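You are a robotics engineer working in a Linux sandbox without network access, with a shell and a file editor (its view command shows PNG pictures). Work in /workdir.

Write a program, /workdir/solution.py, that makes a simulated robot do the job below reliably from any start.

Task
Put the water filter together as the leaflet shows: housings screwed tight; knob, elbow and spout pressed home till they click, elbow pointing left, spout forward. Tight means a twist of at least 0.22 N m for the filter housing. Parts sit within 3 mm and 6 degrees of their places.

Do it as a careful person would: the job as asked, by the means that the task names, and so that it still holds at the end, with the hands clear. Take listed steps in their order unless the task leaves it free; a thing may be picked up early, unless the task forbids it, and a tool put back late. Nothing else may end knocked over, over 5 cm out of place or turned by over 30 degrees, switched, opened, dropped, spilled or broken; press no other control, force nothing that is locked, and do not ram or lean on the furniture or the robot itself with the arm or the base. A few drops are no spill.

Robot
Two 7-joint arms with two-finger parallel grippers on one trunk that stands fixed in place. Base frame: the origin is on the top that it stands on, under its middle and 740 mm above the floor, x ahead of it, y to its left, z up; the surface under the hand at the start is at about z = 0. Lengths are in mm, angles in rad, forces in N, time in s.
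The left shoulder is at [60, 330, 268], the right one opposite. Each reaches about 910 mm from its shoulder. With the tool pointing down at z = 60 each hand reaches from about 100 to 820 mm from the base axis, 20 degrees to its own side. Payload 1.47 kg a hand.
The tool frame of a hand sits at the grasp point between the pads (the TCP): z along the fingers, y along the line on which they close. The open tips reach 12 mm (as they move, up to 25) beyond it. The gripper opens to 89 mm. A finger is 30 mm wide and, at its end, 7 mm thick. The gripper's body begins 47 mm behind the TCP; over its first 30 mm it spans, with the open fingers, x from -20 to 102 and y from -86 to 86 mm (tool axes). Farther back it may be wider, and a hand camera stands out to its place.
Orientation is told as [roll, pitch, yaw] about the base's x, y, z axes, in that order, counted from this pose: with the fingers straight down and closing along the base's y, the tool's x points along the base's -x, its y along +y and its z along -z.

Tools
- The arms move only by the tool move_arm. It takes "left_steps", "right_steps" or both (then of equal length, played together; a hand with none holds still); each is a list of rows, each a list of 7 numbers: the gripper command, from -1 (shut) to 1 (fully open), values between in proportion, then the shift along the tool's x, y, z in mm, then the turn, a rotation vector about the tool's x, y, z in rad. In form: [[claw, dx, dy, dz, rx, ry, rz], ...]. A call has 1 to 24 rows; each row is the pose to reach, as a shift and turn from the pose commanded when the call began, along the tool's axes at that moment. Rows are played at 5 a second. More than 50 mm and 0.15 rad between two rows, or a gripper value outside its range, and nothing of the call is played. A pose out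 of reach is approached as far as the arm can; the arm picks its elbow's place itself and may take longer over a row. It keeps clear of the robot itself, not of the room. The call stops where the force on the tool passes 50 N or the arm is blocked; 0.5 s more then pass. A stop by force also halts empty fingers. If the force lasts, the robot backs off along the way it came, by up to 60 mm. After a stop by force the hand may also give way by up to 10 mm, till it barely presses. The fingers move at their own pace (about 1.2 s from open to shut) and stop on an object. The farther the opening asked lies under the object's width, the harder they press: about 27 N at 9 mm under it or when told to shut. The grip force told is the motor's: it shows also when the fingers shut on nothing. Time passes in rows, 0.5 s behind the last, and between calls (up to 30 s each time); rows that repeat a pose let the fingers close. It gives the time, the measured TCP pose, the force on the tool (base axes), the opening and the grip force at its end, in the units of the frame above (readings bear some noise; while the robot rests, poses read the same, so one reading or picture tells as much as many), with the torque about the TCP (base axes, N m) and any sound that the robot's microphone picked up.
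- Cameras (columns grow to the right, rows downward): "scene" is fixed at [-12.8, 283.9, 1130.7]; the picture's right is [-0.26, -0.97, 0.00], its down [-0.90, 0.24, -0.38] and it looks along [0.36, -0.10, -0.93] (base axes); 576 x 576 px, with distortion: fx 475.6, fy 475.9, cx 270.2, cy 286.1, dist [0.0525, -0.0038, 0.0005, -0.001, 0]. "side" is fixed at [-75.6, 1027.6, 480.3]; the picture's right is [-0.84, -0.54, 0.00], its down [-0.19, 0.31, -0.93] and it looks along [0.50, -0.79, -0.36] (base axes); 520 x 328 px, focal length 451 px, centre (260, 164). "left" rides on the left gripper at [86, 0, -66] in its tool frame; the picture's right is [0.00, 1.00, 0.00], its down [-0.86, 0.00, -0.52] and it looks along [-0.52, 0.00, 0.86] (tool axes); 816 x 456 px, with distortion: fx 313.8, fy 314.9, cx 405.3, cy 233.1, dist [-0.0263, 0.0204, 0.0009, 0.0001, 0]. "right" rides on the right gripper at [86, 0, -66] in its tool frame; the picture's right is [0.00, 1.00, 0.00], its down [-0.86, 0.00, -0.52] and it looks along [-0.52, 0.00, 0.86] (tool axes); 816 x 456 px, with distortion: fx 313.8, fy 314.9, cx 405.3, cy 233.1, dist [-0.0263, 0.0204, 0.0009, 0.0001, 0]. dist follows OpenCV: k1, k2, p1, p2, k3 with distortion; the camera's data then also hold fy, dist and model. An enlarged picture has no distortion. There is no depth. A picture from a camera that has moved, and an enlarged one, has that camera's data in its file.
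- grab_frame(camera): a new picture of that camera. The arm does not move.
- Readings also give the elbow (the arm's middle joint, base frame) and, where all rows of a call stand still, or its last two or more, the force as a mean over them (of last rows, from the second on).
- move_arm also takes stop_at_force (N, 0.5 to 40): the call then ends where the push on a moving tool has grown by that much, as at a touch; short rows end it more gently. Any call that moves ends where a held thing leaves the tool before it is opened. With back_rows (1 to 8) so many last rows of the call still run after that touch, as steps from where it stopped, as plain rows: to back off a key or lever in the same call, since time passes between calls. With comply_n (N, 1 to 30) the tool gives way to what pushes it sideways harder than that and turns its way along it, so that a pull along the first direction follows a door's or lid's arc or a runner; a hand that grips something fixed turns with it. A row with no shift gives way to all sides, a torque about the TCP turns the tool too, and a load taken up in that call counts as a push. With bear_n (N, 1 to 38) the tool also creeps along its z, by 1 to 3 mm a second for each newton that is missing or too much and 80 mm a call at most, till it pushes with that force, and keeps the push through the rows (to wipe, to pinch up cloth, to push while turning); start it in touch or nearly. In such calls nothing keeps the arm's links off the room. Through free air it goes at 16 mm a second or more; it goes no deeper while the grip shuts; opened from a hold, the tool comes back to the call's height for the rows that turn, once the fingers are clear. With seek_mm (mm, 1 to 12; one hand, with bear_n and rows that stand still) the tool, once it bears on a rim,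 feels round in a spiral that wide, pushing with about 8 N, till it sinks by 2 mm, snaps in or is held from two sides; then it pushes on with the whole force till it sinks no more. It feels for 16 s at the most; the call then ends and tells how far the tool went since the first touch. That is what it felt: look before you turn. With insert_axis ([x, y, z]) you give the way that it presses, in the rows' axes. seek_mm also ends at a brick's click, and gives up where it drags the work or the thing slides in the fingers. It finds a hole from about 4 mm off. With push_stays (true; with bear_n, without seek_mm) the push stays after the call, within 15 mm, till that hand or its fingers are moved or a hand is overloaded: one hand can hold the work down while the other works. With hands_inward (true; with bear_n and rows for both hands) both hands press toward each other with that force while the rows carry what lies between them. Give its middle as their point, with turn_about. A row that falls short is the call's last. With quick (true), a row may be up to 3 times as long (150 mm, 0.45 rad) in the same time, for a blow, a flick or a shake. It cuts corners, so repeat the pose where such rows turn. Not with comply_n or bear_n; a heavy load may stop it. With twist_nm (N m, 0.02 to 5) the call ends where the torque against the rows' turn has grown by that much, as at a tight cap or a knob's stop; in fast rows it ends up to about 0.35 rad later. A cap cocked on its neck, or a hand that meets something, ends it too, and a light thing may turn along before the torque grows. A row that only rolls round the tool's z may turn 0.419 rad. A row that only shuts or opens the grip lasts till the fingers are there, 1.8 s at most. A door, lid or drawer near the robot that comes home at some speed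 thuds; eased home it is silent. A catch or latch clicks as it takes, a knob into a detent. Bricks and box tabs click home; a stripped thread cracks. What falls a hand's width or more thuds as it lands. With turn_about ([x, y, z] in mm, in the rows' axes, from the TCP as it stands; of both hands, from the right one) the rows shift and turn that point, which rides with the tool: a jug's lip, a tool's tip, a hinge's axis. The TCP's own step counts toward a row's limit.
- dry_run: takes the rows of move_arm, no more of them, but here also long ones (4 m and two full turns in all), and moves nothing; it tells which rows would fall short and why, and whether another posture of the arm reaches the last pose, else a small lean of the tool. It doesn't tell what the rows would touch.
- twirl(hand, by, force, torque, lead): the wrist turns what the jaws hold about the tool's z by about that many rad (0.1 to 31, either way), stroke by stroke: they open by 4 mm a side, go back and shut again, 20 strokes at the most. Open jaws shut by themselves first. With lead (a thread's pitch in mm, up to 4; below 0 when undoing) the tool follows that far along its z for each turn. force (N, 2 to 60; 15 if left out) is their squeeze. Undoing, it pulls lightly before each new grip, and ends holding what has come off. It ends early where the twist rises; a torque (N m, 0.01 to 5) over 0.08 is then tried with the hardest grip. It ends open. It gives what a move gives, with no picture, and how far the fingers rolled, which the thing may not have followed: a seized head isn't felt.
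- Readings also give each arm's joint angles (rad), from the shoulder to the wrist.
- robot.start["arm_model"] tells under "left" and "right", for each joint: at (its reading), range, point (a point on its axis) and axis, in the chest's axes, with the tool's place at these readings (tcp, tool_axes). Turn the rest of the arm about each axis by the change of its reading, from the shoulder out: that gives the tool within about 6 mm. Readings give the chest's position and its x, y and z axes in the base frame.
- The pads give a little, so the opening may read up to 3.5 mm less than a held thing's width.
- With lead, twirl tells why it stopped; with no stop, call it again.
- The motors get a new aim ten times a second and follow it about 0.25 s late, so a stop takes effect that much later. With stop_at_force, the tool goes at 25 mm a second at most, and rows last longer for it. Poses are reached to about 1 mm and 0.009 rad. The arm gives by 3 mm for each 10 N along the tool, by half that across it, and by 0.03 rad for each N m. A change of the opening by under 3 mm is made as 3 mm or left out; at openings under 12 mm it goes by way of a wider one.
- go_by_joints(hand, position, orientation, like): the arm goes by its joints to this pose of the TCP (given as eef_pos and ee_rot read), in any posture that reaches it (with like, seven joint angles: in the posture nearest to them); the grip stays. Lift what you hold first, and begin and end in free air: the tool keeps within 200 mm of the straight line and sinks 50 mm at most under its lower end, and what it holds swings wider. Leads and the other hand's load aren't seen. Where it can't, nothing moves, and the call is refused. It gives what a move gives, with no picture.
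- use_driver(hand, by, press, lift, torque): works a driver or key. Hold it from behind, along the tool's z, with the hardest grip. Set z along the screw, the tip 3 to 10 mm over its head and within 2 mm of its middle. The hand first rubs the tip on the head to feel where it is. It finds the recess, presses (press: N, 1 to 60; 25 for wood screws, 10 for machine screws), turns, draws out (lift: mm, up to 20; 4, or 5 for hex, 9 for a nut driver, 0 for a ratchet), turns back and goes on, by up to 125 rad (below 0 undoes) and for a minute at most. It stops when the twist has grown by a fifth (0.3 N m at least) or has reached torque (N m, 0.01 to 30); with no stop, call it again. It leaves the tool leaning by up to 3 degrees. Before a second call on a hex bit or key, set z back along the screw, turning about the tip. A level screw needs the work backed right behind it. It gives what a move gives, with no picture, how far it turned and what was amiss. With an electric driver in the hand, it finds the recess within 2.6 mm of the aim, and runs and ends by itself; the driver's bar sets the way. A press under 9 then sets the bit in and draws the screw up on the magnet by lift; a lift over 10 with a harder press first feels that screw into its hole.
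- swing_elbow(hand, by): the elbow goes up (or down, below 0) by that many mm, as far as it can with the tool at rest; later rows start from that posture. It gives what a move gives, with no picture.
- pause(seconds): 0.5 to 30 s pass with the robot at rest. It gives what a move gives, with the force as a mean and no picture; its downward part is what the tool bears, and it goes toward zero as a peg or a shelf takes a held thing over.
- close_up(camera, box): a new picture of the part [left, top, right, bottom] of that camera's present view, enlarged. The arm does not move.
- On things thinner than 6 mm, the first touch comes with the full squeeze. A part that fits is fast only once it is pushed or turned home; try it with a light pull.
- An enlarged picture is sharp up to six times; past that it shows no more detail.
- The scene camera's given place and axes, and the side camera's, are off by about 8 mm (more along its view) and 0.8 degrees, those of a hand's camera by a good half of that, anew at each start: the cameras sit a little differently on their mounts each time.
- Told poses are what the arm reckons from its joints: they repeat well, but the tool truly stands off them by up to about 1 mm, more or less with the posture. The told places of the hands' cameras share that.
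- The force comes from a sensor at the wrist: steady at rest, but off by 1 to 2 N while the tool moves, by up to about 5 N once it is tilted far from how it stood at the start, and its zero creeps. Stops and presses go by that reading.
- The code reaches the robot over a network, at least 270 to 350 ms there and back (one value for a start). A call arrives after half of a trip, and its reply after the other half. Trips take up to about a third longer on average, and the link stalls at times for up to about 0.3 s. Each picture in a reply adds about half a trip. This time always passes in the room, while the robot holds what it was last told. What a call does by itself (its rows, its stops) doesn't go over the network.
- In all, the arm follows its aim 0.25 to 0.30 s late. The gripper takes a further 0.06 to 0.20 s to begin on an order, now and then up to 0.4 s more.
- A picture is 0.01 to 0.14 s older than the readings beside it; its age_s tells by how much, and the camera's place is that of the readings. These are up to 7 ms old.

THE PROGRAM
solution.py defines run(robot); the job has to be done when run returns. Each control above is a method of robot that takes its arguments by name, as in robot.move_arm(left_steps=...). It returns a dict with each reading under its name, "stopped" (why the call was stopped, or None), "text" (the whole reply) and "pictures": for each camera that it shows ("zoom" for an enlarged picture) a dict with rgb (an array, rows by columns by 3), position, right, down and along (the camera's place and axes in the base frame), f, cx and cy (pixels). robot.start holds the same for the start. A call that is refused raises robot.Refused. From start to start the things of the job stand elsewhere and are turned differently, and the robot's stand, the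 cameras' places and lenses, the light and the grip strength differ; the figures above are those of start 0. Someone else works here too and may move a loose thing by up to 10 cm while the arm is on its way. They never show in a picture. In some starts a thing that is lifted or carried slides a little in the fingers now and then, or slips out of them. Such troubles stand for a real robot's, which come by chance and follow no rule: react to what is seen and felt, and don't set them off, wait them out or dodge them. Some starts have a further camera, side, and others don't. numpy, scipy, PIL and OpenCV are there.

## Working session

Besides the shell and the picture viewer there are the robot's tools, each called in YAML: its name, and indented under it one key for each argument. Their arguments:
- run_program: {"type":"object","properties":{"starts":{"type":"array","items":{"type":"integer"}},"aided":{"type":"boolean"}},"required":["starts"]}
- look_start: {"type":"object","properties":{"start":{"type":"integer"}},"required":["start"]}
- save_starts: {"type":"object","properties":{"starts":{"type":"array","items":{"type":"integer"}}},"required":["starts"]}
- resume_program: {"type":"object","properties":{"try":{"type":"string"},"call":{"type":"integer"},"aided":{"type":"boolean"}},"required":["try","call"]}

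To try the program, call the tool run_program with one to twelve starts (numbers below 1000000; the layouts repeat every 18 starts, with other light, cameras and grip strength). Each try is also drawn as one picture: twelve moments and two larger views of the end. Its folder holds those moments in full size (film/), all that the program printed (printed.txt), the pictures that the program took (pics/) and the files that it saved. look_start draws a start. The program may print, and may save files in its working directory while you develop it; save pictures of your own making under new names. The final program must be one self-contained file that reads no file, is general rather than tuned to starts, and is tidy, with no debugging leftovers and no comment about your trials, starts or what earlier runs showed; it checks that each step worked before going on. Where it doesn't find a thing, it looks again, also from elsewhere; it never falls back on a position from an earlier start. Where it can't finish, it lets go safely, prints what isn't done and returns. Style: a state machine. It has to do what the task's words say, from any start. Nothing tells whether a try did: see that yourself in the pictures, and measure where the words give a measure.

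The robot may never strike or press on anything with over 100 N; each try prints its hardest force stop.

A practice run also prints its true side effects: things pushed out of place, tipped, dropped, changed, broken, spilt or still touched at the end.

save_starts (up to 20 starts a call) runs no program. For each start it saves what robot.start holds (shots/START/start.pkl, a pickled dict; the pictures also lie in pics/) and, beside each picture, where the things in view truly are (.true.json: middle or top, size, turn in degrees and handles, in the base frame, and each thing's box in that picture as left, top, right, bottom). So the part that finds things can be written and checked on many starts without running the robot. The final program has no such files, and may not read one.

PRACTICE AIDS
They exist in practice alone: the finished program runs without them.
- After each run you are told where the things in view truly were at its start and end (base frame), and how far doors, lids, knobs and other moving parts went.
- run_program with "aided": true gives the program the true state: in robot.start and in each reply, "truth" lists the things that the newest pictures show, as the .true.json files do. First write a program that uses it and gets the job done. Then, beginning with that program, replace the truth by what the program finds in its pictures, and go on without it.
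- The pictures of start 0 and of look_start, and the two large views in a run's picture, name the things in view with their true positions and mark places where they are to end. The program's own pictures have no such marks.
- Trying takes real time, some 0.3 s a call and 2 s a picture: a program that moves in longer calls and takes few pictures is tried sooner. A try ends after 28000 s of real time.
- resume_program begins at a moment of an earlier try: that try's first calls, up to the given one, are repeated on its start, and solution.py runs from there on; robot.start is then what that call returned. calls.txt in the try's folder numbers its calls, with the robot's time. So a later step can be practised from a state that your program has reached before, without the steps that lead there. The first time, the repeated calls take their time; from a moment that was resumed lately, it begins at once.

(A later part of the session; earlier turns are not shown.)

```bash
cd /workdir/dev; cat p7_room.py p8_arm.py
```

```text
# --------------------------------------------------------------------------------------
# The room: what stands where
# --------------------------------------------------------------------------------------

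TABLE_TOP = block((-300, -2000, -100), (1200, 2000, 0), is_floor=True)
MAST = [post(62, 0, 170), rod(30, (-20, 0, 100), (-200, 0, 600))]
UNSEEN_ROOM = [block((600, -2000, 0), (900, 2000, 1500)), block((-200, -2000, 0), (900, 2000, 190)),
               block((480, -2000, 0), (900, 2000, 270))]       # kept clear of until the room is seen
PARTS = [SEAL, HOUSING, CARTRIDGES["sediment"], CARTRIDGES["mineral"], KNOB, CARTRIDGES["carbon"], SPOUT, ELBOW]
LEANING = (9, 9, 9, 0.4, 0.4, 0.3)     # how far a part that leans on something may be off a level rest


def fit_middle(kind, start, spread, views, **manner):
    """Fit a thing's pose, turning it about its middle."""
    middle = frame(kind.middle * (kind in PARTS))
    found = fit(moved_shape(inverse(middle), kind.shape), start @ middle, spread, views, **manner)
    return replace(found, pose=found.pose @ inverse(middle))


class Room:
    def __init__(self, fixtures):
        self.fixtures = [TABLE_TOP, *MAST, *fixtures]
        self.table = None
        self.assembly = BASE
        self.things = []
        self.phantoms = []      # things that a close look did not bear out

    def all(self, kind):
        return [thing for thing in self.things if thing.kind is kind]

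    @property
    def base(self):
        return next(iter(self.all(self.assembly)), None)

    def solids(self, without=()):
        if self.table is None:
            return self.fixtures + UNSEEN_ROOM
        return self.fixtures + [solid for thing in self.things if thing not in without for solid in thing.solids]

    def fixed_solids(self):
        return self.solids(without=[thing for thing in self.things if thing.kind not in (WALL, LEAFLET, TRAY)])

    def covers(self, without=()):
        return [solid for solid in self.solids(without) if solid.pose[2, 3] + solid.half[2] > 8]

    def floor_height(self, point):
        """The height of the table, tray, plate or boss under a point."""
        return max(solid.pose[2, 3] + solid.half[2] for solid in self.solids() if solid.is_floor
                   and np.all(np.abs(apply(inverse(solid.pose), point)[:2]) < solid.half[:2]))

    def is_vacant(self, kind, pose, step=None):
        """Whether a thing could be at this pose; the step's part may be on the fitting that takes it."""
        solids = self.solids()
        if step and kind is step.kind and self.base:
            solids = self.solids(without=[self.base]) + off_axis(self.base.solids, self.base.pose @ step.places[0])
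        return Solids(solids).gap(Thing(kind, raised(pose, 3)).middle[None]) > 0

    def free_spots(self, part, arms, count=8):
        """Spots on a level floor, with room all round and within easy reach, the nearest to the part first."""
        others = Solids([replace(solid, is_floor=False) for solid in self.covers(without=[part])])
        low, high = self.table
        spots = [np.array([x, y, 0]) for x in np.arange(200, high[0] - 150, 30)
                 for y in np.arange(low[1] + 90, high[1] - 90, 30)
                 if all(280 < np.linalg.norm((x, y) - arm.linkage.shoulder[:2]) < 620 for arm in arms)]
        spots = [spot + self.floor_height(spot) * Z for spot in spots
                 if others.gap(spot + np.outer((8, 50, 100), Z), enough=80) > 62]
        spots.sort(key=lambda spot: np.linalg.norm(spot - part.middle))
        chosen = []
        for spot in spots:
            if all(np.linalg.norm(spot - other) > 70 for other in chosen):
                chosen.append(spot)
        return chosen[:count]

    def free_holders(self, part):
        others = [thing for thing in self.things if thing.kind in HOLDERS and thing is not part]
        return [holder for holder in self.all(HOLDER) if all(distance(other.pose, holder.pose) > 8 for other in others)]

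    def mistrust(self, thing):
        self.phantoms.append(Thing(thing.kind, thing.pose))

    def credit(self, kind, found):
        """A fit's merit, less what close looks at the same place have said against it."""
        middle = Thing(kind, found.pose).middle
        return found.merit - 0.06 * sum(np.linalg.norm(other.middle - middle) < 15
                                        for other in self.phantoms if other.kind is kind)

    def seeds(self, kind, plan, level, count, step):
        """The likeliest poses for a kind of thing that lies on a floor of about this height."""
        for rest in kind.rests:
            yaws = [0] if kind.is_round and abs(rest[2, 2]) > 0.9 else kind.yaws
            poses = plan.matches(kind.shape, raised(rest, level), yaws)
            poses = (raised(pose, self.floor_height(pose[:3, 3]) - level) for pose in poses)
            poses = itertools.islice((pose for pose in poses if self.is_vacant(kind, pose, step)), 8 * count)
            yield from sorted(poses, key=lambda pose: -likeness(kind.shape, pose, plan.views, 3.0))[:count]

    def hints(self, kind, step):
        """Poses where a kind of part belongs: in its holder, or on its way into its seat."""
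        poses = [tray.pose @ turn(Z, yaw) @ HOLDERS[kind]
                 for tray in self.all(TRAY) for yaw in (0, np.pi) if kind in HOLDERS]
        if kind is step.kind and self.base:
            poses += [raised(self.base.pose @ step.places[0], height) for height in (1, 7, 14)]
        return poses

    def add(self, kind, found):
        """Take a fit for true; a part found in its holder tells where the holders are."""
        is_sure = kind not in PARTS or kind is not KNOB and found.pose[2, 2] > 0.998 and found.merit > 0.5
        self.things.append(Thing(kind, found.pose, is_sure))
        for tray, yaw in itertools.product(self.all(TRAY), (0, np.pi)):
            rack = tray.pose @ turn(Z, yaw)
            if kind in HOLDERS and distance(rack @ HOLDERS[kind], found.pose) < 10 and not self.all(HOLDER):
                self.things += [Thing(HOLDER, rack @ place) for place in HOLDERS.values()]

    def find(self, kind, wanted, views, former, step):
        """Add things of a kind till there are so many, as far as the views show them."""
        views = [view.behind(self.covers()) for view in views]
        low, high = self.table
        plan = Plan(views, (high[0] - 330, low[1]) if kind is LEAFLET else low - 10, high + 10)
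        is_part = kind not in (LEAFLET, self.assembly, TRAY)
        spread = (8, 8, 6, 0.04, 0.04, 0.15) if is_part else (6, 6, 1, 0.003, 0.003, 0.04)
        known = [thing.pose for thing in former if thing.kind is kind] + self.hints(kind, step)
        fits = []

        def leaning():
            for found in sorted(fits, key=lambda found: -self.credit(kind, found))[:12]:
                if self.is_vacant(kind, found.pose, step):
                    yield from (raised(found.pose, height) for height in (4, 14))

        searches = [(known, spread, 0.5), (self.seeds(kind, plan, 3, wanted + 3, step), spread, 0.46),
                    (self.seeds(kind, plan, 32, 8, step), spread, 0.46), (leaning() if is_part else [], LEANING, 0.38)]
        for seeds, spread, least in searches:
            if len(self.all(kind)) < wanted:
                fits += [fit_middle(kind, seed, spread, views, grain=0.9) for seed in seeds]
            for found in sorted(fits, key=lambda found: -self.credit(kind, found)):
                if len(self.all(kind)) < wanted and self.credit(kind, found) > least:
                    if self.is_vacant(kind, found.pose, step):
                        self.add(kind, found)

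    def find_closely(self, part, views, step):
        """Find out from close views how a part lies; tell whether it is there at all."""
        kind = part.kind
        self.things.remove(part)
        views = [view.behind(self.covers()) for view in views]
        plan = Plan(views, part.middle[:2] - 45, part.middle[:2] + 45)
        seeds = [part.pose, *self.seeds(kind, plan, self.floor_height(part.middle), 2, step)]
        fits = [fit_middle(kind, seed, (6, 6, 6, 0.1, 0.1, 0.15), views, grain=0.4) for seed in seeds]
        if max(found.merit for found in fits) < 0.55:
            fits += [fit_middle(kind, found.pose, LEANING, views, grain=0.4) for found in fits]
        found = max(fits, key=lambda found: found.merit)
        if found.merit < 0.38:
            self.mistrust(part)
            return False
        self.things.append(Thing(kind, found.pose))
        return True

    def is_in_sight(self, thing, views):
        point = thing.middle[None]
        return any(distance(view.pose, thing.pose) < 600 and view.shows(point, border=40)[0] for view in views)

    def survey(self, views, parts, step):
        """Find the table, what stands on it, and these kinds of part, each as often as it is listed.

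        What is known stays as it is where the views don't show it.
        """
        if self.table is None:
            plan = Plan([view.behind(self.fixtures[1:]) for view in views], (-150, -950), (900, 950))
            self.table = plan.extent("green")
            self.things = [Thing(WALL, frame(self.table[1][0] * X))]
        base = self.base
        former = [thing for thing in self.things
                  if (thing is base or thing.kind in PARTS) and self.is_in_sight(thing, views)]
        self.things = [thing for thing in self.things if thing not in former]
        for kind, wanted in ((LEAFLET, 1), (self.assembly, 1), (TRAY, 2)):
            self.find(kind, wanted, views, former, step)
        if base and not self.base:
            self.things.append(replace(base, is_sure=False))
        for kind in PARTS:
            self.find(kind, parts.count(kind), views, former, step)

# --------------------------------------------------------------------------------------
# The arms
# --------------------------------------------------------------------------------------


class Setback(Exception):
    """A step did not go as it should."""


class Linkage:
    """An arm's kinematics, for many postures at once."""

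    def __init__(self, model, chest):
        self.home = np.array(model["at"])
        self.low, self.high = np.array(model["range"]).T
        self.points = apply(chest, model["point"])
        self.axes = unit(np.array(model["axis"]) @ chest[:3, :3].T)
        self.tool = chest @ frame(model["tcp"], Rotation.from_matrix(np.transpose(model["tool_axes"])).as_matrix())
        self.shoulder = self.points[0]

    def forward(self, angles):
        """The tool's poses, and each joint's place and axis."""
        angles = np.atleast_2d(angles)
        chain, points, axes = np.tile(np.eye(4), (len(angles), 1, 1)), [], []
        for point, axis, change in zip(self.points, self.axes, (angles - self.home).T):
            points.append(chain[:, :3, :3] @ point + chain[:, :3, 3])
            axes.append(chain[:, :3, :3] @ axis)
            joint = np.tile(np.eye(4), (len(angles), 1, 1))
            joint[:, :3, :3] = Rotation.from_rotvec(change[:, None] * axis).as_matrix()
            joint[:, :3, 3] = point - joint[:, :3, :3] @ point
            chain = chain @ joint
        return chain @ self.tool, np.stack(points, 1), np.stack(axes, 1)

    def solve(self, poses):
        """Elbow-up postures for the poses, and how far each is from a limit (below 0: out of reach).

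        The elbow swings aside only as far as it takes to keep the last joint off its stops.
        """
        poses = np.reshape(poses, (-1, 4, 4))
        wrist = poses[:, :3, 3] - 240 * poses[:, :3, 2] - self.shoulder
        angles = np.tile([0.0, 0.0, 0.0, 1.8, 0.0, 1.3, 0.0], (len(poses), 1))
        angles[:, 0] = np.arctan2(wrist[:, 1], wrist[:, 0]) * self.axes[0, 2]
        misses, slopes = self.misses(angles, poses)
        angles[:, 6] = np.sum(misses[:, 3:] * slopes[:, 6, 3:], 1)
        angles, leeway = self.settle(angles, poses, fixed=2)
        most = self.high[6] - 0.2
        if (cramped := np.abs(angles[:, 6]) > most).any():
            angles[:, 6] = np.clip(angles[:, 6], -most, most)
            angles[cramped], leeway[cramped] = self.settle(angles[cramped], poses[cramped], fixed=6)
        return angles, leeway

    def misses(self, angles, poses):
        """The shift and turn that each posture lacks, and how each joint moves the tool."""
        tool, points, axes = self.forward(angles)
        twist = Rotation.from_matrix(poses[:, :3, :3] @ tool[:, :3, :3].transpose(0, 2, 1)).as_rotvec()
        return (np.c_[(poses[:, :3, 3] - tool[:, :3, 3]) / 300, twist],
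                np.concatenate([np.cross(axes, tool[:, None, :3, 3] - points) / 300, axes], 2))

    def settle(self, angles, poses, fixed):
        """Damped least squares, with one joint held."""
        for _ in range(30):
            misses, slopes = self.misses(angles, poses)
            slopes[:, fixed] = 0
            step = np.linalg.solve(slopes @ slopes.transpose(0, 2, 1) + 1e-3 * np.eye(7),
                                   slopes @ misses[..., None])[..., 0]
            angles = angles + step / np.maximum(np.abs(step).max(1, keepdims=True) / 0.4, 1)
            angles[:, 3] = np.clip(angles[:, 3], 0.05, 3.14)
        angles = (angles + np.pi) % (2 * np.pi) - np.pi
        leeway = np.minimum(angles - self.low, self.high - angles).min(1)
        return angles, np.where(np.linalg.norm(misses, axis=1) < 3e-3, leeway, -1.0)

    def bones(self, angles):
        """The tool's poses, and the shoulder, elbow, wrist and flange of each posture."""
        tool, points, _ = self.forward(angles)
        return tool, points[:, [0, 3, 5, 6]]


class Arm:
    LINK_RADIUS = 62.0
    LEVERS = np.array([550, 550, 350, 450, 250, 300, 110])     # mm of travel for a rad of each joint

    def __init__(self, robot, name, readings, sounds):
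        self.robot, self.name, self.readings, self.sounds = robot, name, readings, sounds
        chest = frame(readings["chest position"], np.transpose(readings["chest axes"]))
        self.linkage = Linkage(readings["arm_model"][name], chest)
        self.side = np.sign(self.linkage.shoulder[1])
        self.mount = CAMERA_MOUNT
        self.claw = 1.0
        self.aim = self.pose        # the pose that the motors were last told
        self.lens = readings["pictures"][name]
        aside = frame(self.linkage.shoulder * (1, 1, 0) + 400 * Z) @ turn(Z, 1.45 * self.side) @ frame(380 * X)
        self.parking = aside @ turn(Z, np.pi) @ DOWN
        self.parked = self.linkage.solve(self.parking)[0][0]

    def read(self, name):
        return np.array(self.readings[f"{self.name}_{name}"], float)

    @property
    def pose(self):
        return frame(self.read("eef_pos"), Rotation.from_euler("xyz", self.read("ee_rot")).as_matrix()) @ DOWN

    @property
    def opening(self):
        return float(self.read("opening"))

    def solids(self, angles=None):
        """The room that the arm takes up."""
        tool, bones = self.linkage.bones(self.read("joint angles") if angles is None else angles)
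        links = [rod(self.LINK_RADIUS, start - 40 * unit(end - start), end + 40 * unit(end - start))
                 for start, end in zip(bones[0], bones[0, 1:])]
        return links + moved(tool[0], HAND_BODY + finger_solids(self.opening))

    def gaps(self, angles, obstacles, points):
        """The room left round the arm, and round the points that ride on its tool, in each posture."""
        found = []
        for tool, (_, elbow, wrist, flange) in zip(*self.linkage.bones(angles)):
            balls = np.r_[np.linspace(elbow, wrist, 7), [flange]]
            radii = self.LINK_RADIUS + np.array([10, 3, 0, 0, 0, 0, 0, -15])
            found.append(min(obstacles.gap(apply(tool, points)), obstacles.gap(balls, radii)))
        return np.array(found)

    def call(self, control, aim=None, **arguments):
        """Run one of the robot's controls; tell why it was stopped, if it was."""
        reply = getattr(self.robot, control)(**arguments)
        self.readings.update(reply)
        self.aim = self.pose if aim is None or reply["stopped"] else aim
        self.sounds += re.findall(r"snap|click|pop", " ".join(re.findall(r"heard: (.*)", reply["text"])))
        return reply["stopped"]

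    def play(self, steps, **manner):
        rows = [[self.claw, *map(float, step)] for step in steps]
        aim = None if "bear_n" in manner else self.aim @ frame(rows[-1][1:4]) @ turn(rows[-1][4:], 1)
        return self.call("move_arm", aim, **{f"{self.name}_steps": rows}, **manner)

    def go(self, goal, step=25.0, **manner):
        """Move the tool straight to the goal."""
        while True:
            change = inverse(self.aim) @ goal
            whole = np.r_[change[:3, 3], rotvec(change)]
            count = 1 + int(max(np.linalg.norm(whole[:3]) / step, np.linalg.norm(whole[3:]) / 0.12))
            stopped = self.play([whole * k / count for k in range(1, min(count, 24) + 1)], **manner)
            if stopped or count <= 24:
                return stopped

    def routes(self, start, goal, obstacles, points):
        """Rows of postures that lead from one posture to another clear of the obstacles; the roomy and short first."""
        def stops_over(angles):
            tool = self.linkage.forward(angles)[0][0]
            inward = unit((self.linkage.shoulder - tool[:3, 3]) * (1, 1, 0))
            stops, leeway = self.linkage.solve([frame(up * Z + back * inward) @ tool for up, back in
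                                                ((70, 0), (70, 90), (140, -70), (200, 0), (200, 130), (260, 260))])
            return [stop for stop in stops[leeway > 0.05] if self.gaps(stop, obstacles, points)[0] > 20]

        @functools.lru_cache(None)
        def margin(one, other):
            """The room left along a leg, but for the stretches where it leaves or nears a tight place."""
            path = np.linspace(one, other, 3 + int(np.linalg.norm(np.subtract(other, one) * self.LEVERS) / 20))
            gaps = self.gaps(path, obstacles, points)
            ramp = 2.5 * np.arange(len(path)) - 3
            return np.min(gaps[gaps < np.minimum(gaps[0] + ramp, gaps[-1] + ramp[::-1])], initial=np.inf)

        ways = [[tuple(angles) for angles in (start, first, second, goal) if angles is not None]
                for first in [None, self.parked, *stops_over(start)] for second in [None, *stops_over(goal)]]
        ways.sort(key=lambda way: np.linalg.norm(np.diff(way, axis=0) * self.LEVERS, axis=1).sum() + 50 * len(way))
        for least, way in itertools.product((20, 10), ways):
            if all(margin(one, other) >= least for one, other in zip(way, way[1:])):
                yield [stop for one, other in zip(way, way[1:])
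                       for stop in np.linspace(one, other, 2 + int(abs(other[0] - one[0]) / 1.2))[1:]]

    def travel(self, goal, obstacles, points):
        """Go by the joints to a pose of the tool; rise a little whenever there is no way from where it is."""
        angles, leeway = self.linkage.solve(goal)
        if leeway[0] < 0:
            raise Setback(f"the {self.name} arm does not reach there")
        for attempt in range(4):
            routes = self.routes(self.read("joint angles"), angles[0], obstacles, points)
            stops = next(itertools.islice(routes, attempt // 2, None), None)
            if stops and self.follow(stops, goal):
                return
            if stopped := self.go(raised(self.aim, 40)):
                raise Setback(stopped)
        raise Setback(f"the {self.name} arm has no clear way")

    def follow(self, stops, goal):
        """Go through the postures; tell whether the robot took them all."""
        for stop, pose in zip(stops, [*self.linkage.forward(stops)[0][:-1], goal]):
            orientation = Rotation.from_matrix((pose @ DOWN)[:3, :3]).as_euler("xyz")
            try:
                stopped = self.call("go_by_joints", pose, hand=self.name, position=pose[:3, 3].tolist(),
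                                    orientation=orientation.tolist(), like=stop.tolist())
            except self.robot.Refused:
                return False
            if stopped:
                raise Setback(stopped)
        return True

    def ease(self, free):
        """Give way to what pushes the tool, till the force reads as it did in free air."""
        push = self.read("wrist_force") - free
        if np.linalg.norm(push) > 3:
            self.go(frame(push * (0.15, 0.15, 0.38)) @ self.aim)
            self.aim = self.pose

    def set_opening(self, opening):
        self.claw = float(np.clip(2 * opening / FULL_OPENING - 1, -1, 1))
        self.play([np.zeros(6)])

    def look(self, around=None):
        """A picture at rest: the whole view, or the part of it round some points, enlarged."""
        self.call("pause", seconds=0.5)
        pose, fingers = self.pose @ self.mount, [Solids(moved(self.pose, finger_solids(self.opening)))]
        if around is None:
            return View(self.robot.grab_frame(camera=self.name)["pictures"][self.name], pose, fingers)
        whole = View(self.lens, pose)
        pixels = whole.project(around)
        low, high = pixels.min(0), pixels.max(0)
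        size = whole.size * np.clip(np.max((high - low + 16) / whole.size), 1 / 6, 1)
        corner = np.clip((low + high - size) / 2, 0, whole.size - size)
        box = [int(value) for value in (*corner, *(corner + size))]
        return View(self.robot.close_up(camera=self.name, box=box)["pictures"]["zoom"], pose, fingers)
```

```bash
cd /workdir/dev; cat p9_plan.py dbg.py
```

```text
# --------------------------------------------------------------------------------------
# Grips, and choosing where an arm has room for them
# --------------------------------------------------------------------------------------

SPARE = 14.0        # how much wider than a part the fingers open for it
AMPLE = 22.0        # more room than this is worth nothing
STROKE = 1.3        # how far the hand turns a housing at a time


@dataclass(eq=False)
class Grip:
    point: np.ndarray       # where the fingers pinch, in the part's frame
    tool: np.ndarray        # the tool's pose in the part's frame
    width: float            # the opening while the part is held
    cost: float             # how much more room it must leave than the plainest grip to be chosen

    @property
    def is_straight(self):
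        return self.tool[2, 2] < -0.999

    def way_out(self, kind):
        """How far the tool has to back off till the fingertips are clear of the part."""
        points = apply(inverse(self.tool), kind.skin)
        return tip_reach(self.width) - points[np.abs(points[:, 0]) < 25, 2].min() + 12

    def lookout(self, kind, pose):
        """The tool's pose from which a part is looked at before the hand comes down."""
        way_out = self.way_out(kind)
        return raised(backed(pose @ self.tool, way_out), max(35, 105 - way_out))


def grips(point, width, depth, pitches=(0,), shifts=(0,), turns=(0,), cost=0.0):
    """Grips with the fingertips depth beyond the point, pitched either way about the line on which they close.

    A shift above 0 brings the fingertips' lower corner toward the point.
    """
    return [Grip(np.array(point, float),
                 frame(point) @ turn(Z, yaw) @ turn(Y, side * pitch) @ DOWN
                 @ frame((side * shift, 0, depth - tip_reach(width))),
                 width, cost + 10 * pitch + 0.3 * abs(shift))
            for pitch in pitches for shift in shifts for yaw in turns for side in ((1, -1) if pitch or shift else (1,))]


def stub_grips(rolls):
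    """Grips on the elbow's stub alone, with the hand rolled about it."""
    return [Grip(np.array([18.0, 0, 20]),
                 frame((25, 0, 20)) @ turn(X, side * roll) @ turn(Z, yaw) @ DOWN @ frame((6 - tip_reach(17)) * Z), 17, 6)
            for roll in rolls for side in (1, -1) for yaw in BOTH_SIDES]


def clear_views(choice, kind, point):
    """The grips that keep the hand off a part and leave the camera a view of a point on it."""
    body, cover = Solids(HAND_BODY), Solids([solid for solid in kind.solids if solid.pose[2, 3] > 100])
    return [grip for grip in choice if body.gap(apply(inverse(grip.tool), kind.skin)) > 5
            and not cover.hides((grip.tool @ CAMERA_MOUNT)[:3, 3], np.array([point], float))[0]]


BOTH_SIDES, CROSSWISE = (0, np.pi), (np.pi / 2, -np.pi / 2)
GRIPS = {
    KNOB: grips((0, 0, 10), 25, 6, shifts=(0, 8)) + grips((0, 0, 10), 25, 3, (0.3, 0.5), (0, 7))
    + grips((0, 0, 8), 25, 0, (0.78,)) + grips((0, 0, 12), 25, 0, (0.78,), cost=4)
    + grips((0, 0, 9), 25, 8, (1.57,), (0, 8, -8)) + grips((0, 0, 6), 25, 0, (2.36,)),
    SEAL: [grip for side in (1, -1) for pitch, shift in ((0.3, 9), (0.55, 12))
           for grip in grips((0, 26 * side, 3), 6.5, 0.5, (pitch,), (shift,))],
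    HOUSING: grips((0, 0, 88), 56, 13) + grips((0, 0, 72), 56, 12, (0.3, 0.6, 0.8, 1.0, 1.2))
    + grips((0, 0, 85), 56, 12, (1.45,)) + grips((0, 0, 52), 56, 14, (1.57,))
    + grips((0, 0, 30), 56, 12, (2.0, 2.4)),
    ELBOW: grips((0, 0, 20), 18, 8, turns=BOTH_SIDES) + grips((0, 0, 20), 18, 6, (0.25, 0.5), turns=BOTH_SIDES)
    + grips((8.5, 0, 20), 35, 5, (0.78,), (-9,), CROSSWISE) + grips((8.5, 0, 20), 35, 7, (1.57,), turns=CROSSWISE)
    + stub_grips((0.45, 0.7)),
    SPOUT: clear_views(grips((0, 0, 120), 10, 12, (0, 0.25, 0.5), turns=BOTH_SIDES)
                       + grips((0, 0, 20), 18, 5, (0.78,), (-9,), CROSSWISE)
                       + grips((0, 0, 20), 18, 7, (1.57,), turns=CROSSWISE), SPOUT, (0, 0, 0)),
    BASE: grips((*PORTS["carbon"], 41), 45, 6, turns=all_round(12)),
    **dict.fromkeys(CARTRIDGES.values(), grips((0, 0, 72), 38, 13)
                    + grips((0, 0, 62), 38, 6, (0.3, 0.6, 0.8, 1.0, 1.2)) + grips((0, 0, 43), 38, 12, (1.57,))),
}


def spins(kind, pose, count=24):
    """The poses in which a part is the same as in this one; a leaning part's first has its y level."""
    if not kind.is_round:
        return [pose]
    start = np.arctan2(pose[2, 1], pose[2, 0]) if abs(pose[2, 2]) < 0.98 else 0.0
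    return [pose @ turn(Z, start + angle) for angle in all_round(count)]


def best_place(arm, kind, grip, places, obstacles, sights, rise, stroke=0.0):
    """The merit and the index of the part's place where the arm has the best room and view with this grip.

    The hand has to come down to it from rise above, and to turn there by stroke.
    """
    tools = np.reshape(places, (-1, 4, 4)) @ grip.tool
    fingers = hand_skin(grip.width + SPARE)[:len(skin(finger_solids(grip.width + SPARE), 11))]
    slopes = np.abs(tools[:, 2, 1] - grip.tool[2, 1])       # of the line on which the fingers close
    indices = [index for index, tool in enumerate(tools) if tool[2, 2] < -0.05 and slopes[index] < 0.35
               and obstacles.gap(apply(tool, fingers), enough=2) > 1.5]
    if not indices:
        return -np.inf, None
    way_out, tools = grip.way_out(kind), tools[indices]
    paths = np.array([[tool, backed(tool, way_out), raised(tool, rise / 2), raised(tool, rise),
                       raised(backed(tool, way_out), 35),
                       *(tool @ turn(Z, share * stroke) for share in (0.33, 0.67, 1) if stroke)] for tool in tools])
    angles, leeway = arm.linkage.solve(paths)
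    angles, leeway = angles.reshape(len(paths), -1, 7), leeway.reshape(len(paths), -1).min(1)
    ease = (8 * np.minimum(leeway, 0.5) - 30 * slopes[indices] - grip.cost
            - np.maximum(0, -arm.side * tools[:, 1, 3]) / 25)
    best = -np.inf, None
    for k in np.argsort(-ease):
        if ease[k] + AMPLE + 7 < best[0]:
            break
        swung = np.abs(angles[k, :, 2]).max() > 0.01
        if leeway[k] > 0.1 and np.ptp(angles[k, :, 6]) < 2 and not (swung and stroke):
            gap = arm.gaps(angles[k], obstacles, hand_skin(grip.width + SPARE)).min()
            seen = View(arm.lens, paths[k, 2] @ arm.mount, [obstacles]).shows(sights(places[indices[k]]), 20).mean()
            merit = ease[k] + min(gap, AMPLE) + 8 * seen - 3 * swung
            if gap > 1.5 and merit > best[0]:
                best = merit, indices[k]
    return best

# ===== DEBUG =====
import pickle,time,sys,traceback
np.set_printoptions(precision=1,suppress=True,linewidth=200)
DBG=dict(n=0,job=None,t0=time.process_time(),truth={},w0=time.time())
T_MAX=2300; W_MAX=80*60
class Watchdog(BaseException): pass
_print=print; _log=open('log.txt','w')
def print(*a,**k):
    k.pop('flush',None); _print(*a,file=_log,flush=True,**k)
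    if a and isinstance(a[0],str) and not a[0].startswith((' ','[')) and not EXP: _print('%s#%d'%(DBG['job'].steps[0].kind.name[:4] if DBG['job'] and DBG['job'].steps else '',DBG['job'].robot.k if DBG['job'] else 0),*[str(x)[:90] for x in a])
import io,base64,zlib,os
os.makedirs('ck',exist_ok=True)
def _names():
    N={k:v for k,v in globals().items() if isinstance(v,Kind)}
    N.update({'c'+k:v for k,v in CARTRIDGES.items()}); N.update({'step%d'%i:v for i,v in enumerate(STEPS)})
    return N
class _P(pickle.Pickler):
    def persistent_id(s,o):
        if isinstance(o,Spy): return 'robot'
        if isinstance(o,Kind) or any(o is g for g in STEPS):
            for k,v in _names().items():
                if v is o: return k
            return 'asm%d'%(len(STEPS)-len(DBG['job'].steps))
        if isinstance(o,View): return 'none'
        if isinstance(o,np.ndarray) and o.ndim==3 and o.dtype==np.uint8: return 'img%d,%d'%o.shape[:2]
class _U(pickle.Unpickler):
    def find_class(s,m,n): return globals()[n] if n in globals() and isinstance(globals()[n],type) and not m.startswith(('numpy','builtins')) else super().find_class(m,n)
    def persistent_load(s,k):
        if k=='robot': return s.robot
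        if k=='none': return None
        if k.startswith('img'): return np.zeros((*map(int,k[3:].split(',')),3),np.uint8)
        if k.startswith('asm'):
            if not hasattr(s,'asm'): s.asm=functools.reduce(with_part,STEPS[:int(k[3:])],BASE)
            return s.asm
        return _names()[k]
import types
_m=types.ModuleType('solmod'); sys.modules['solmod']=_m
for _k,_v in list(globals().items()):
    if isinstance(_v,type) and _v.__module__==__name__: _v.__module__='solmod'; setattr(_m,_k,_v)
def _save(job,st):
    try:
        b=io.BytesIO(); _P(b).dump((job,st.name)); open('ck/%d_%s.pkl'%(job.robot.k,st.name),'wb').write(zlib.compress(b.getvalue()))
    except Exception as e: print('     ck failed',e)
def _load(data,robot):
    u=_U(io.BytesIO(zlib.decompress(data))); u.robot=robot; return u.load()
def _overlay(v,items):
    im=np.ascontiguousarray(v.rgb[:,:,::-1]).copy()
    for shape,pose in items:
        for e in edges_of(shape,pose,[v],np.eye(3)):
            off,con=e.nearest(1.)
            for p,o,c,s in zip(e.pixels,off,con,e.scale):
                cv2.circle(im,tuple(int(x) for x in p*16),16,(0,255,0) if c>.5 and abs(o)<max(1.1,.5*s) else (0,0,255),-1,cv2.LINE_AA,4)
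    return im
def _ps(p): return '%s %s'%(p[:3,3],np.degrees(Rotation.from_matrix(p[:3,:3]).as_euler('xyz')))
def _vd(v): return dict(jpg=cv2.imencode('.jpg',v.rgb,[cv2.IMWRITE_JPEG_QUALITY,97,cv2.IMWRITE_JPEG_SAMPLING_FACTOR,cv2.IMWRITE_JPEG_SAMPLING_FACTOR_444])[1],pose=v.pose,f=v.focal[0],fy=v.focal[1],cx=v.centre[0],cy=v.centre[1],dist=v.lens,covers=[dict(c.__dict__) for c in v.covers])
_fit=fit
def fit(shape,start,spread,views,*a,**k):
    r=_fit(shape,start,spread,views,*a,**k)
    who=sys._getframe(1).f_code.co_name
    if who=='fit_middle': who=sys._getframe(2).f_code.co_name
    if k.get('grain',.3)<.35 and not DBG.get('quiet'):
        DBG['n']+=1; n=DBG['n']; d=inverse(start)@r.pose
        print('     fit %d %s m%.2f n%d moved %s %s -> %s'%(n,who,r.merit,r.count,r.pose[:3,3]-start[:3,3],np.degrees(start[:3,:3]@rotvec(d)),_ps(r.pose)))
        if who!='fit_mount':
            pickle.dump(dict(views=[_vd(v) for v in views],start=start,spread=spread,pose=r.pose,tool=DBG['job'].arm.pose,opening=DBG['job'].arm.opening),open('ck/f%03d.pk'%n,'wb'))
            cv2.imwrite('f%03d.jpg'%n,_overlay(views[-1],[(shape,r.pose)]),[cv2.IMWRITE_JPEG_QUALITY,85])
    return r
_survey=Room.survey
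def _s(self,views,parts,step):
    DBG['s']=DBG.get('s',0)+1
    pickle.dump([_vd(v) for v in views],open('survey%d.pkl'%DBG['s'],'wb'))
    import fcntl; lk=open('/tmp/survey_lock%d'%(os.getpid()%3),'w'); fcntl.flock(lk,fcntl.LOCK_EX)
    before=list(self.things); _survey(self,views,parts,step); lk.close()
    print('     survey',DBG['s'],len(views),'views')
    for t in self.things:
        if t in before: continue
        q=_near(t); print('     found %s %s %s %s'%(t.kind.name,_ps(t.pose),t.is_sure,q.replace('true','T')))
Room.survey=_s
_fc=Room.find_closely
def _f(self,part,views,step):
    DBG['n']+=1; n=DBG['n']; pickle.dump(dict(views=[_vd(v) for v in views],start=part.pose,kind=part.kind.name),open('ck/f%03d.pk'%n,'wb'))
    r=_fc(self,part,views,step); t=self.things[-1] if r else part
    print('     closely',n,part.kind.name,r,_ps(part.pose),'->',_ps(t.pose),_near(t))
    cv2.imwrite('f%03d.jpg'%n,np.hstack([_overlay(v.behind(self.covers(without=[t])),[(t.kind.shape,t.pose)])[:456] for v in views]))
    return r
Room.find_closely=_f
def _near(t):
    c=[(np.linalg.norm(t.middle-q['centre']),q) for q in DBG['truth'].values() if q['name'].endswith(t.kind.name)]
    if not c: return ''
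    q=min(c,key=lambda x:x[0])[1]
    return 'true %s'%np.array(q['centre'])
class Spy:
    def __init__(s,r): s.r=r; s.start=r.start; s.Refused=r.Refused; s.note(r.start); s.k=0
    def note(s,rep):
        for q in rep.get('truth') or []:
            if 'centre' in q:
                for key in [k for k in DBG['truth'] if k[0]==q['name'] and np.linalg.norm(np.subtract(k[1],q['centre']))<12]: del DBG['truth'][key]
                DBG['truth'][q['name'],tuple(q['centre'])]=q
    def __getattr__(s,name):
        f=getattr(s.r,name)
        def g(**k):
            s.k+=1; rep=f(**k); s.note(rep)
            heard=re.findall(r'heard: (.*)',rep['text'])
            J=DBG['job']; h=J.arm.name if J else 'left'
            man={a:b for a,b in k.items() if a in('stop_at_force','bear_n','twist_nm','seek_mm')}
            if name=='move_arm' and (man or sys._getframe(3).f_code.co_name=='tighten' or rep['stopped']) or heard or rep.get('stopped'):
                print('     #%d %s %s at %s op %.1f F%s T%s %s %s'%(s.k,name,man,np.array(rep[h+'_eef_pos']),rep[h+'_opening'],np.array(rep[h+'_wrist_force']),np.round(rep[h+'_torque'],2).tolist(),(rep['stopped'] or '')[:70],heard or ''))
            return rep
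        return g
for _s_ in State:
    def _w(st):
        name='on_'+st.name.lower()
        if not hasattr(Job,name): return
        f=getattr(Job,name)
        def g(self):
            DBG['job']=self
            print('[%d t%.0f cpu%.0f] %s %s %s'%(self.robot.k,self.arm.readings['t'],time.process_time()-DBG['t0'],st.name,self.arm.name,self.steps[0].kind.name if self.steps else ''),flush=True)
            if self.arm.readings['t']>DBG.get('t_end',T_MAX) or time.time()-DBG['w0']>W_MAX: raise Watchdog()
            _save(self,st); r=f(self)
            if st is State.CARRY: print('     to',self.host.kind.name,_ps(self.host.pose@self.place))
            if r is State.APPROACH: print('     chose',self.arm.name,self.part.kind.name,_ps(self.part.pose),'grip cost',self.grip.cost,'rise',self.grip.way_out(self.part.kind).round())
            return r
        setattr(Job,name,g)
    _w(_s_)
CK=None; EXP=None
def run(robot):
    try: _run(robot)
    except Watchdog: print('WATCHDOG')
    import resource; print('     rss',resource.getrusage(0).ru_maxrss//1000)
def _run(robot):
    spy=Spy(robot)
    if CK is None: return Job(spy).run()
    spy.k=CK[0]; job,st=_load(base64.b64decode(CK[1]),spy); DBG['job']=job
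    job.arm.readings.update({k:v for k,v in robot.start.items() if k!='pictures'})
    for a in job.arms: a.aim=a.pose
    if EXP: return EXP(job)
    job.run(State[st])
def snap(job,name,around=None):
    v=job.arm.look(around); cv2.imwrite('%s.jpg'%name,v.rgb[:,:,::-1]); return v
def show(job,tag=''):
    a=job.arm; print(tag,'at',a.pose[:3,3],'op',a.opening,'gf',a.read('gripper_force'),'F',a.read('wrist_force'),'T',a.read('torque').round(2).tolist(),job.sounds)
```

```bash
cd /workdir/dev; sed -n 1,360p pa_job.py
```

```text
# --------------------------------------------------------------------------------------
# The job
# --------------------------------------------------------------------------------------


class State(enum.Enum):
    CALIBRATE, SURVEY, MAKE_ROOM, INSPECT, CHOOSE, APPROACH, GRIP, DRAG, CARRY, ALIGN = range(10)
    PRESS, DROP, SLIDE, SCREW, SET_DOWN, RELEASE, VERIFY, RECOVER, GIVE_UP, PARK, DONE = range(10, 21)


@dataclass(eq=False)
class Goal:
    """Where a part is to go, in the frame of its host: the filter, a holder or the floor."""

    kind: Kind
    places: list            # any of them will do
    entry: float            # how far above its place the part first meets the host
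    fasten: State
    stop: float = 0.0       # how far above its place the hand brings it


def step(kind, seat, entry, fasten, stop=0.0):
    return Goal(kind, spins(kind, seat), entry, fasten, stop)


STEPS = [
    step(KNOB, frame((*STEM, 36)), 10, State.PRESS),
    *(step(SEAL, frame((*port, 32)), 30, State.DROP, stop=14) for port in PORTS.values()),
    *(step(CARTRIDGES[name], frame((*port, 46)), 16, State.SLIDE) for name, port in PORTS.items()),
    *(step(HOUSING, frame((*port, 36.5)), 95.5, State.SCREW) for port in PORTS.values()),
    step(ELBOW, frame((*INLET, 48)) @ turn(Z, np.pi), 14, State.PRESS),
    step(SPOUT, frame((*OUTLET, 48)) @ turn(Z, -np.pi / 2), 14, State.PRESS),
]

# Where the left hand's camera looks over the table from: x, y, z, yaw, slant; the right one's are mirrored.
STATIONS = [(300, 680, 430, 1.5, 0.3), (300, 600, 430, 1.5, 0.3), (380, 500, 430, 1.5, 0.6),
            (380, 100, 430, 1.0, 0.3), (440, 300, 430, 0.0, 0.6), (380, 200, 430, -1.0, 0.3)]
FURTHER_STATIONS = [(240, 520, 380, 0.5, 0.3), (420, 600, 380, 0.0, 0.5), (420, 400, 400, -0.3, 0.0),
                    (280, 150, 380, -0.5, 0.3), (400, 40, 400, -0.4, 0.5)]

# Where the spout is tapped down round its hole: it would swing in the fingers if it were slid there.
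TAPS = [(0, 0), (1.4, 0), (-1.4, 0), (0.7, 1.2), (-0.7, -1.2), (-0.7, 1.2), (0.7, -1.2), (2.8, 0), (-2.8, 0),
        (2.1, 1.2), (-2.1, -1.2), (-2.1, 1.2), (2.1, -1.2), (4.2, 0), (-4.2, 0), (0, 2.4), (0, -2.4)]

# The ways by which the bare base may be slid to make room for the hand; the short ones first.
SHIFTS = [0 * X] + [way * turn(Z, np.pi + angle)[:3, 0]
                    for way in (20, 30, 38) for angle in (0, 0.8, -0.8, 1.6, -1.6, 2.4, -2.4, 3.1)]


def with_part(assembly, done):
    """The filter once a step is done."""
    seat = done.places[0]
    return replace(assembly, edges=assembly.edges + moved_shape(seat, done.kind.edges if done.kind is not SEAL else []),
                   solids=assembly.solids + moved(seat, done.kind.solids))


def looking_from(eye, yaw, slant):
    """The tool's pose that has the camera at the eye, looking down and by slant toward the heading yaw."""
    return frame(eye) @ turn(Z, yaw + np.pi) @ turn(Y, slant) @ DOWN @ frame(-CAMERA_MOUNT[:3, 3])


class Job:
    MOST_SETBACKS = 12      # in one step
    TIGHT = 0.45            # N m
    LEAD = 0.48             # mm that a housing sinks for a rad

    def __init__(self, robot):
        readings = dict(robot.start)
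        self.robot = robot
        self.sounds = []            # of the push fits, in this step
        self.arms = [Arm(robot, name, readings, self.sounds) for name in ("left", "right")]
        cameras = [picture["position"] for name, picture in readings["pictures"].items() if name in ("scene", "side")]
        self.room = Room([post(70, 0, 330, *arm.linkage.shoulder[:2]) for arm in self.arms]
                         + [post(60, z - 60, z + 60, x, y) for x, y, z in cameras])
        self.steps = list(STEPS)    # those still to do
        self.setbacks = 0           # in this step
        self.failures = collections.Counter()       # of each arm and grip, in this step
        self.is_tight = False       # whether this step's housing was felt to be
        self.misfits = 0            # how often the part has failed to go in since it was picked up
        self.trouble = None         # where something last went wrong
        self.shift = None           # by which the base is slid, once that is decided
        self.arm = self.arms[0]     # the arm at work
        self.part = self.grip = None
        self.held = None            # the held part's pose in the tool's frame
        self.host = self.goal = None
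        self.place = None           # the one of the goal's places that was chosen

    def run(self, state=State.CALIBRATE):
        while state is not State.DONE:
            try:
                state = getattr(self, "on_" + state.name.lower())()
            except (Setback, self.robot.Refused) as setback:
                print(f"{state.name.lower()}: {setback}")
                state = {State.GIVE_UP: State.PARK, State.PARK: State.DONE}.get(state, State.RECOVER)
                self.setbacks += 1
                self.failures[self.arm, self.grip] += 1

    # ---- What is known ----

    @property
    def step(self):
        return self.steps[0]

    @property
    def seat(self):
        return self.room.base.pose @ self.step.places[0]

    def is_base_known(self):
        return self.room.base is not None and self.room.base.is_sure

    def offsets(self, pose):
        """How far a part stands beside its seat, how far above it, and by what angle it is off."""
        offset = inverse(self.seat) @ pose
        angle = np.arccos(min(offset[2, 2], 1)) if self.step.kind.is_round else np.linalg.norm(rotvec(offset))
        return np.hypot(*offset[:2, 3]), offset[2, 3], angle

    def is_placed(self, pose):
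        beside, above, angle = self.offsets(pose)
        return beside < 2.8 and abs(above) < 2.8 and angle < 0.09

    def is_fastened(self):
        if self.step.fasten is State.PRESS:
            return self.sounds[-1:] in (["snap"], ["click"])
        return self.is_tight or self.step.fasten is not State.SCREW

    def has_entered(self, pose):
        """Whether the fitting already guides a part at this pose."""
        beside, above, _ = self.offsets(pose)
        return self.step.kind is not SEAL and beside < 4 and -5 < above < self.step.entry - 4 and pose[2, 2] > 0.995

    def over_place(self, height, beside=(0, 0)):
        """The tool's pose that has the held part this high over its place."""
        return raised(self.host.pose @ self.place @ frame((*beside, 0)), height) @ inverse(self.held)

    def height_left(self):
        return self.arm.aim[2, 3] - self.over_place(0)[2, 3]

    def holds(self, arm):
        return arm is self.arm and self.held is not None

    def has_lost_part(self):
        return self.held is not None and abs(self.arm.opening - self.grip.width) > 4

    def obstacles(self, arm, solids):
        """What an arm has to keep clear of: these solids and the other arm, out of the way."""
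        return Solids(solids + [solid for other in self.arms if other is not arm for solid in other.solids(other.parked)])

    def riding_points(self, arm):
        points = hand_skin(round(arm.opening))
        return np.r_[points, apply(self.held, self.part.kind.skin)] if self.holds(arm) else points

    # ---- Planning ----

    def rate_pick(self, arm, grip, part, others):
        """The merit of taking a part from among the other solids, and the part's pose that goes with it."""
        places, sights = spins(part.kind, part.pose), part.skin[::5]
        merit, index = best_place(arm, part.kind, grip, places, self.obstacles(arm, others), lambda _: sights, 110)
        return merit - 5 * self.failures[arm, grip], places[index or 0]

    def rate_put(self, arm, grip, host, goal, others):
        """The merit of bringing a part to a goal among the other solids, and the place that goes with it."""
        places = [raised(host.pose @ place, goal.stop) for place in goal.places]
        obstacles = self.obstacles(arm, others + off_axis(host.solids, places[0]))
        marks = apply(host.pose, np.reshape(host.kind.marks, (-1, 3)))
        stroke = STROKE if goal.fasten is State.SCREW and grip.is_straight else 0.0
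        merit, index = best_place(arm, goal.kind, grip, places, obstacles,
                                  lambda place: marks if len(marks) else place[None, :3, 3],
                                  goal.entry + 55 - goal.stop, stroke)
        return merit, goal.places[index or 0]

    def ways_to_fit(self, base, goal, others):
        """The arms and grips that have room to do a step on the filter."""
        choice = [grip for grip in GRIPS[goal.kind] if grip.is_straight or goal.fasten is not State.SCREW]
        return ((arm, grip) for grip in choice for arm in self.arms
                if grip.cost < 10 and self.rate_put(arm, grip, base, goal, others)[0] > -np.inf)

    def has_room(self, pose):
        """Whether every step could be done with the base at this pose; a part in a holder has to come straight."""
        base, others = Thing(BASE, pose), self.room.fixed_solids()
        for goal in self.steps:
            parts = self.room.all(goal.kind) if goal.kind in HOLDERS else []
            if not any(all(self.rate_pick(arm, grip, part, others)[0] > -np.inf for part in parts)
                       for arm, grip in self.ways_to_fit(base, goal, others)):
                return False
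            base.kind = with_part(base.kind, goal)
        return True

    def destinations(self, part, arm):
        """Lists of hosts and goals for a part: its seat, then places from which it can be taken better."""
        kind, base = part.kind, self.room.base
        yield [(base, self.step)]
        others = self.room.solids(without=[part])
        ways = list(self.ways_to_fit(base, self.step, self.room.solids(without=[part, base])))

        def is_handy(pose):
            return any(self.rate_pick(*way, Thing(kind, pose), others)[0] > -np.inf for way in ways)

        if kind in HOLDERS:
            yield [(holder, Goal(kind, places, 14, State.SLIDE)) for holder in self.room.free_holders(part)
                   if (places := [turn(Z, yaw) for yaw in all_round(8) if is_handy(holder.pose @ turn(Z, yaw))])]
        fitters = [fitter for fitter, _ in ways] or [arm]
        spots = self.room.free_spots(part, {arm, arm if arm in fitters else fitters[0]})
        for rest in kind.rests:
            if rest[2, 2] > -0.5:
                places = [frame(spot) @ turn(Z, yaw) @ place for spot in spots for yaw in all_round(12)
                          for place in spins(kind, rest, 1 if rest[2, 2] > 0.5 else 2)]
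                yield [(Thing(FLOOR, frame()), Goal(kind, places, 0, State.SET_DOWN))] if places else []

    def best_destination(self, arm, grip, part, choice):
        rated = [(*self.rate_put(arm, grip, host, goal, self.room.solids(without=[part, host])), host, goal)
                 for host, goal in choice]
        return max(rated, key=lambda entry: entry[0], default=[-np.inf])

    def take_up(self, options):
        """Settle on the best option that an arm can get to: (merit, arm, grip, part, the part's pose).

        Tell whether there is any.
        """
        for merit, arm, grip, part, pose in sorted(options, key=lambda option: -option[0])[:8]:
            angles, leeway = arm.linkage.solve(grip.lookout(part.kind, pose))
            routes = arm.routes(arm.parked, angles[0], self.obstacles(arm, self.room.solids()), hand_skin(89))
            if merit > -np.inf and leeway[0] > 0 and any(routes):
                self.change_to(arm)
                self.grip, self.part, part.pose = grip, part, pose
                return True
        return False

    # ---- Moving ----

    def change_to(self, arm):
        if arm is not self.arm:
            self.park(self.arm)
            self.arm = arm

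    def travel(self, arm, goal):
        others = [solid for other in self.arms if other is not arm for solid in other.solids()]
        arm.travel(goal, Solids(self.room.solids() + others), self.riding_points(arm))
        self.check_hold()

    def park(self, arm):
        if distance(arm.pose, arm.parking) > 10:
            self.travel(arm, arm.parking)

    def go(self, goal, **manner):
        if stopped := self.arm.go(goal, **manner):
            raise Setback(stopped)
        self.check_hold()

    def lower(self, goal, force, step):
        """Go toward the goal till the tool meets something; tell whether it did."""
        touched = self.arm.go(goal, step, stop_at_force=force)
        self.check_hold()
        return bool(touched)

    def check_hold(self):
        if self.has_lost_part():
            raise Setback(f"the {self.part.kind.name} is not in the fingers")

    def carry(self, destinations):
        """Bring the part high over the first destination that has room for it."""
        for choice in destinations:
            merit, *chosen = self.best_destination(self.arm, self.grip, self.part, choice)
            if merit > -np.inf:
                self.place, self.host, self.goal = chosen
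                return self.travel(self.arm, self.over_place(self.goal.entry + 55))
        raise Setback(f"there is no room for the {self.part.kind.name}")

    def insert(self, height):
        """Lower the part to this height above its place, feeling for the hole if it catches on the rim."""
        def is_in():
            return self.height_left() < height + 2.5

        def sink(force):
            for margin, step in ((12, 4), (0, 1.5)):
                way = self.height_left() - height - margin
                if way > 1 and self.lower(raised(self.arm.aim, -way), force, step):
                    break

        free = self.arm.read("wrist_force")
        self.misfits += 1
        sink(5)
        if not is_in():
            self.measure_hold()
        if self.part.kind is SPOUT:
            for offset in TAPS:
                if self.height_left() > self.goal.entry - 4:
                    self.go(raised(self.arm.aim, 2.5))
                    self.go(self.over_place(self.height_left(), beside=offset))
                    sink(3)
            sink(7)
        elif not is_in():
            self.arm.play(np.zeros((2, 6)), bear_n=9, seek_mm=4, insert_axis=(-self.arm.pose[2, :3]).tolist())
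            self.arm.ease(free)
            sink(7)
        if not is_in():
            raise Setback(f"the {self.part.kind.name} does not go in")

    def push_home(self, force, way):
        """Push down over this way with this force at the most, and ease off; tell whether the part has clicked."""
        free = self.arm.read("wrist_force")
        self.lower(raised(self.arm.aim, -way - 0.45 * force), force, 1.2)
        self.arm.ease(free)
        return self.is_fastened()

    def poise_over(self, point):
        """Let go of the part and bring the shut fingertips 8 mm over a point."""
        self.let_go()
        self.go(raised(self.arm.aim, 12))
        self.arm.set_opening(0)
        corners = apply(self.arm.aim, [(x, 0, tip_reach(0)) for x in (-12, 12)])
        tip = corners[corners[:, 2] < corners[:, 2].min() + 3].mean(0)
        self.go(frame(point + 8 * Z - tip) @ self.arm.aim, step=12)

    def tighten(self, zero):
        """Turn on in small steps; tell whether the twist has reached the measure."""
        self.arm.call("pause", self.arm.aim, seconds=0.5)
        for _ in range(14):
            if abs(self.arm.read("torque")[2] - zero) > self.TIGHT:
                return True
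            self.arm.play([(0, 0, 0, 0, 0, 0.025)] * 3)
        return False

    def let_go(self):
        """Open the fingers and draw them back off the part."""
        self.held = None
        if self.arm.opening < self.grip.width + SPARE - 2:
            self.arm.set_opening(self.grip.width + SPARE)
        self.go(backed(self.arm.aim, self.grip.way_out(self.part.kind)), step=12)

    # ---- Looking ----

    def look(self, arm, around=None):
        view = arm.look(around)
        return view.behind(moved(arm.pose @ self.held, self.part.kind.solids)) if self.holds(arm) else view

    def look_round(self, point, height, around=None):
        """Views of a point from up to three sides, by the arm that has the most room there."""
        def poses_for(arm):
            obstacles, chosen = self.obstacles(arm, self.room.solids()), {}
            for rise, slant, yaw in itertools.product((0, 60, 120), (0.55, 0.2), all_round(12)):
                eye = point + (height + rise) * (Z - np.tan(slant) * turn(Z, yaw)[:3, 0])
                pose = looking_from(eye, yaw, slant)
                if all(np.cos(yaw - other) < 0.1 for other in chosen) and not obstacles.hides(eye, point[None] + 15 * Z)[0]:
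                    angles, leeway = arm.linkage.solve(pose)
                    if leeway[0] > 0.1 and arm.gaps(angles, obstacles, self.riding_points(arm))[0] > 25:
                        chosen[yaw] = pose
            return [*chosen.values()][:3]

        choice = [self.arm] if self.held is not None else sorted(self.arms, key=lambda arm: -arm.side * point[1])
        arm, poses = max(((arm, poses_for(arm)) for arm in choice), key=lambda entry: min(len(entry[1]), 2))
        self.change_to(arm)
        views = []
        for pose in poses:
            self.travel(arm, pose)
            if not self.holds(arm) and arm.opening < 50:
                arm.set_opening(FULL_OPENING)
            views.append(self.look(arm, around))
        return views
```

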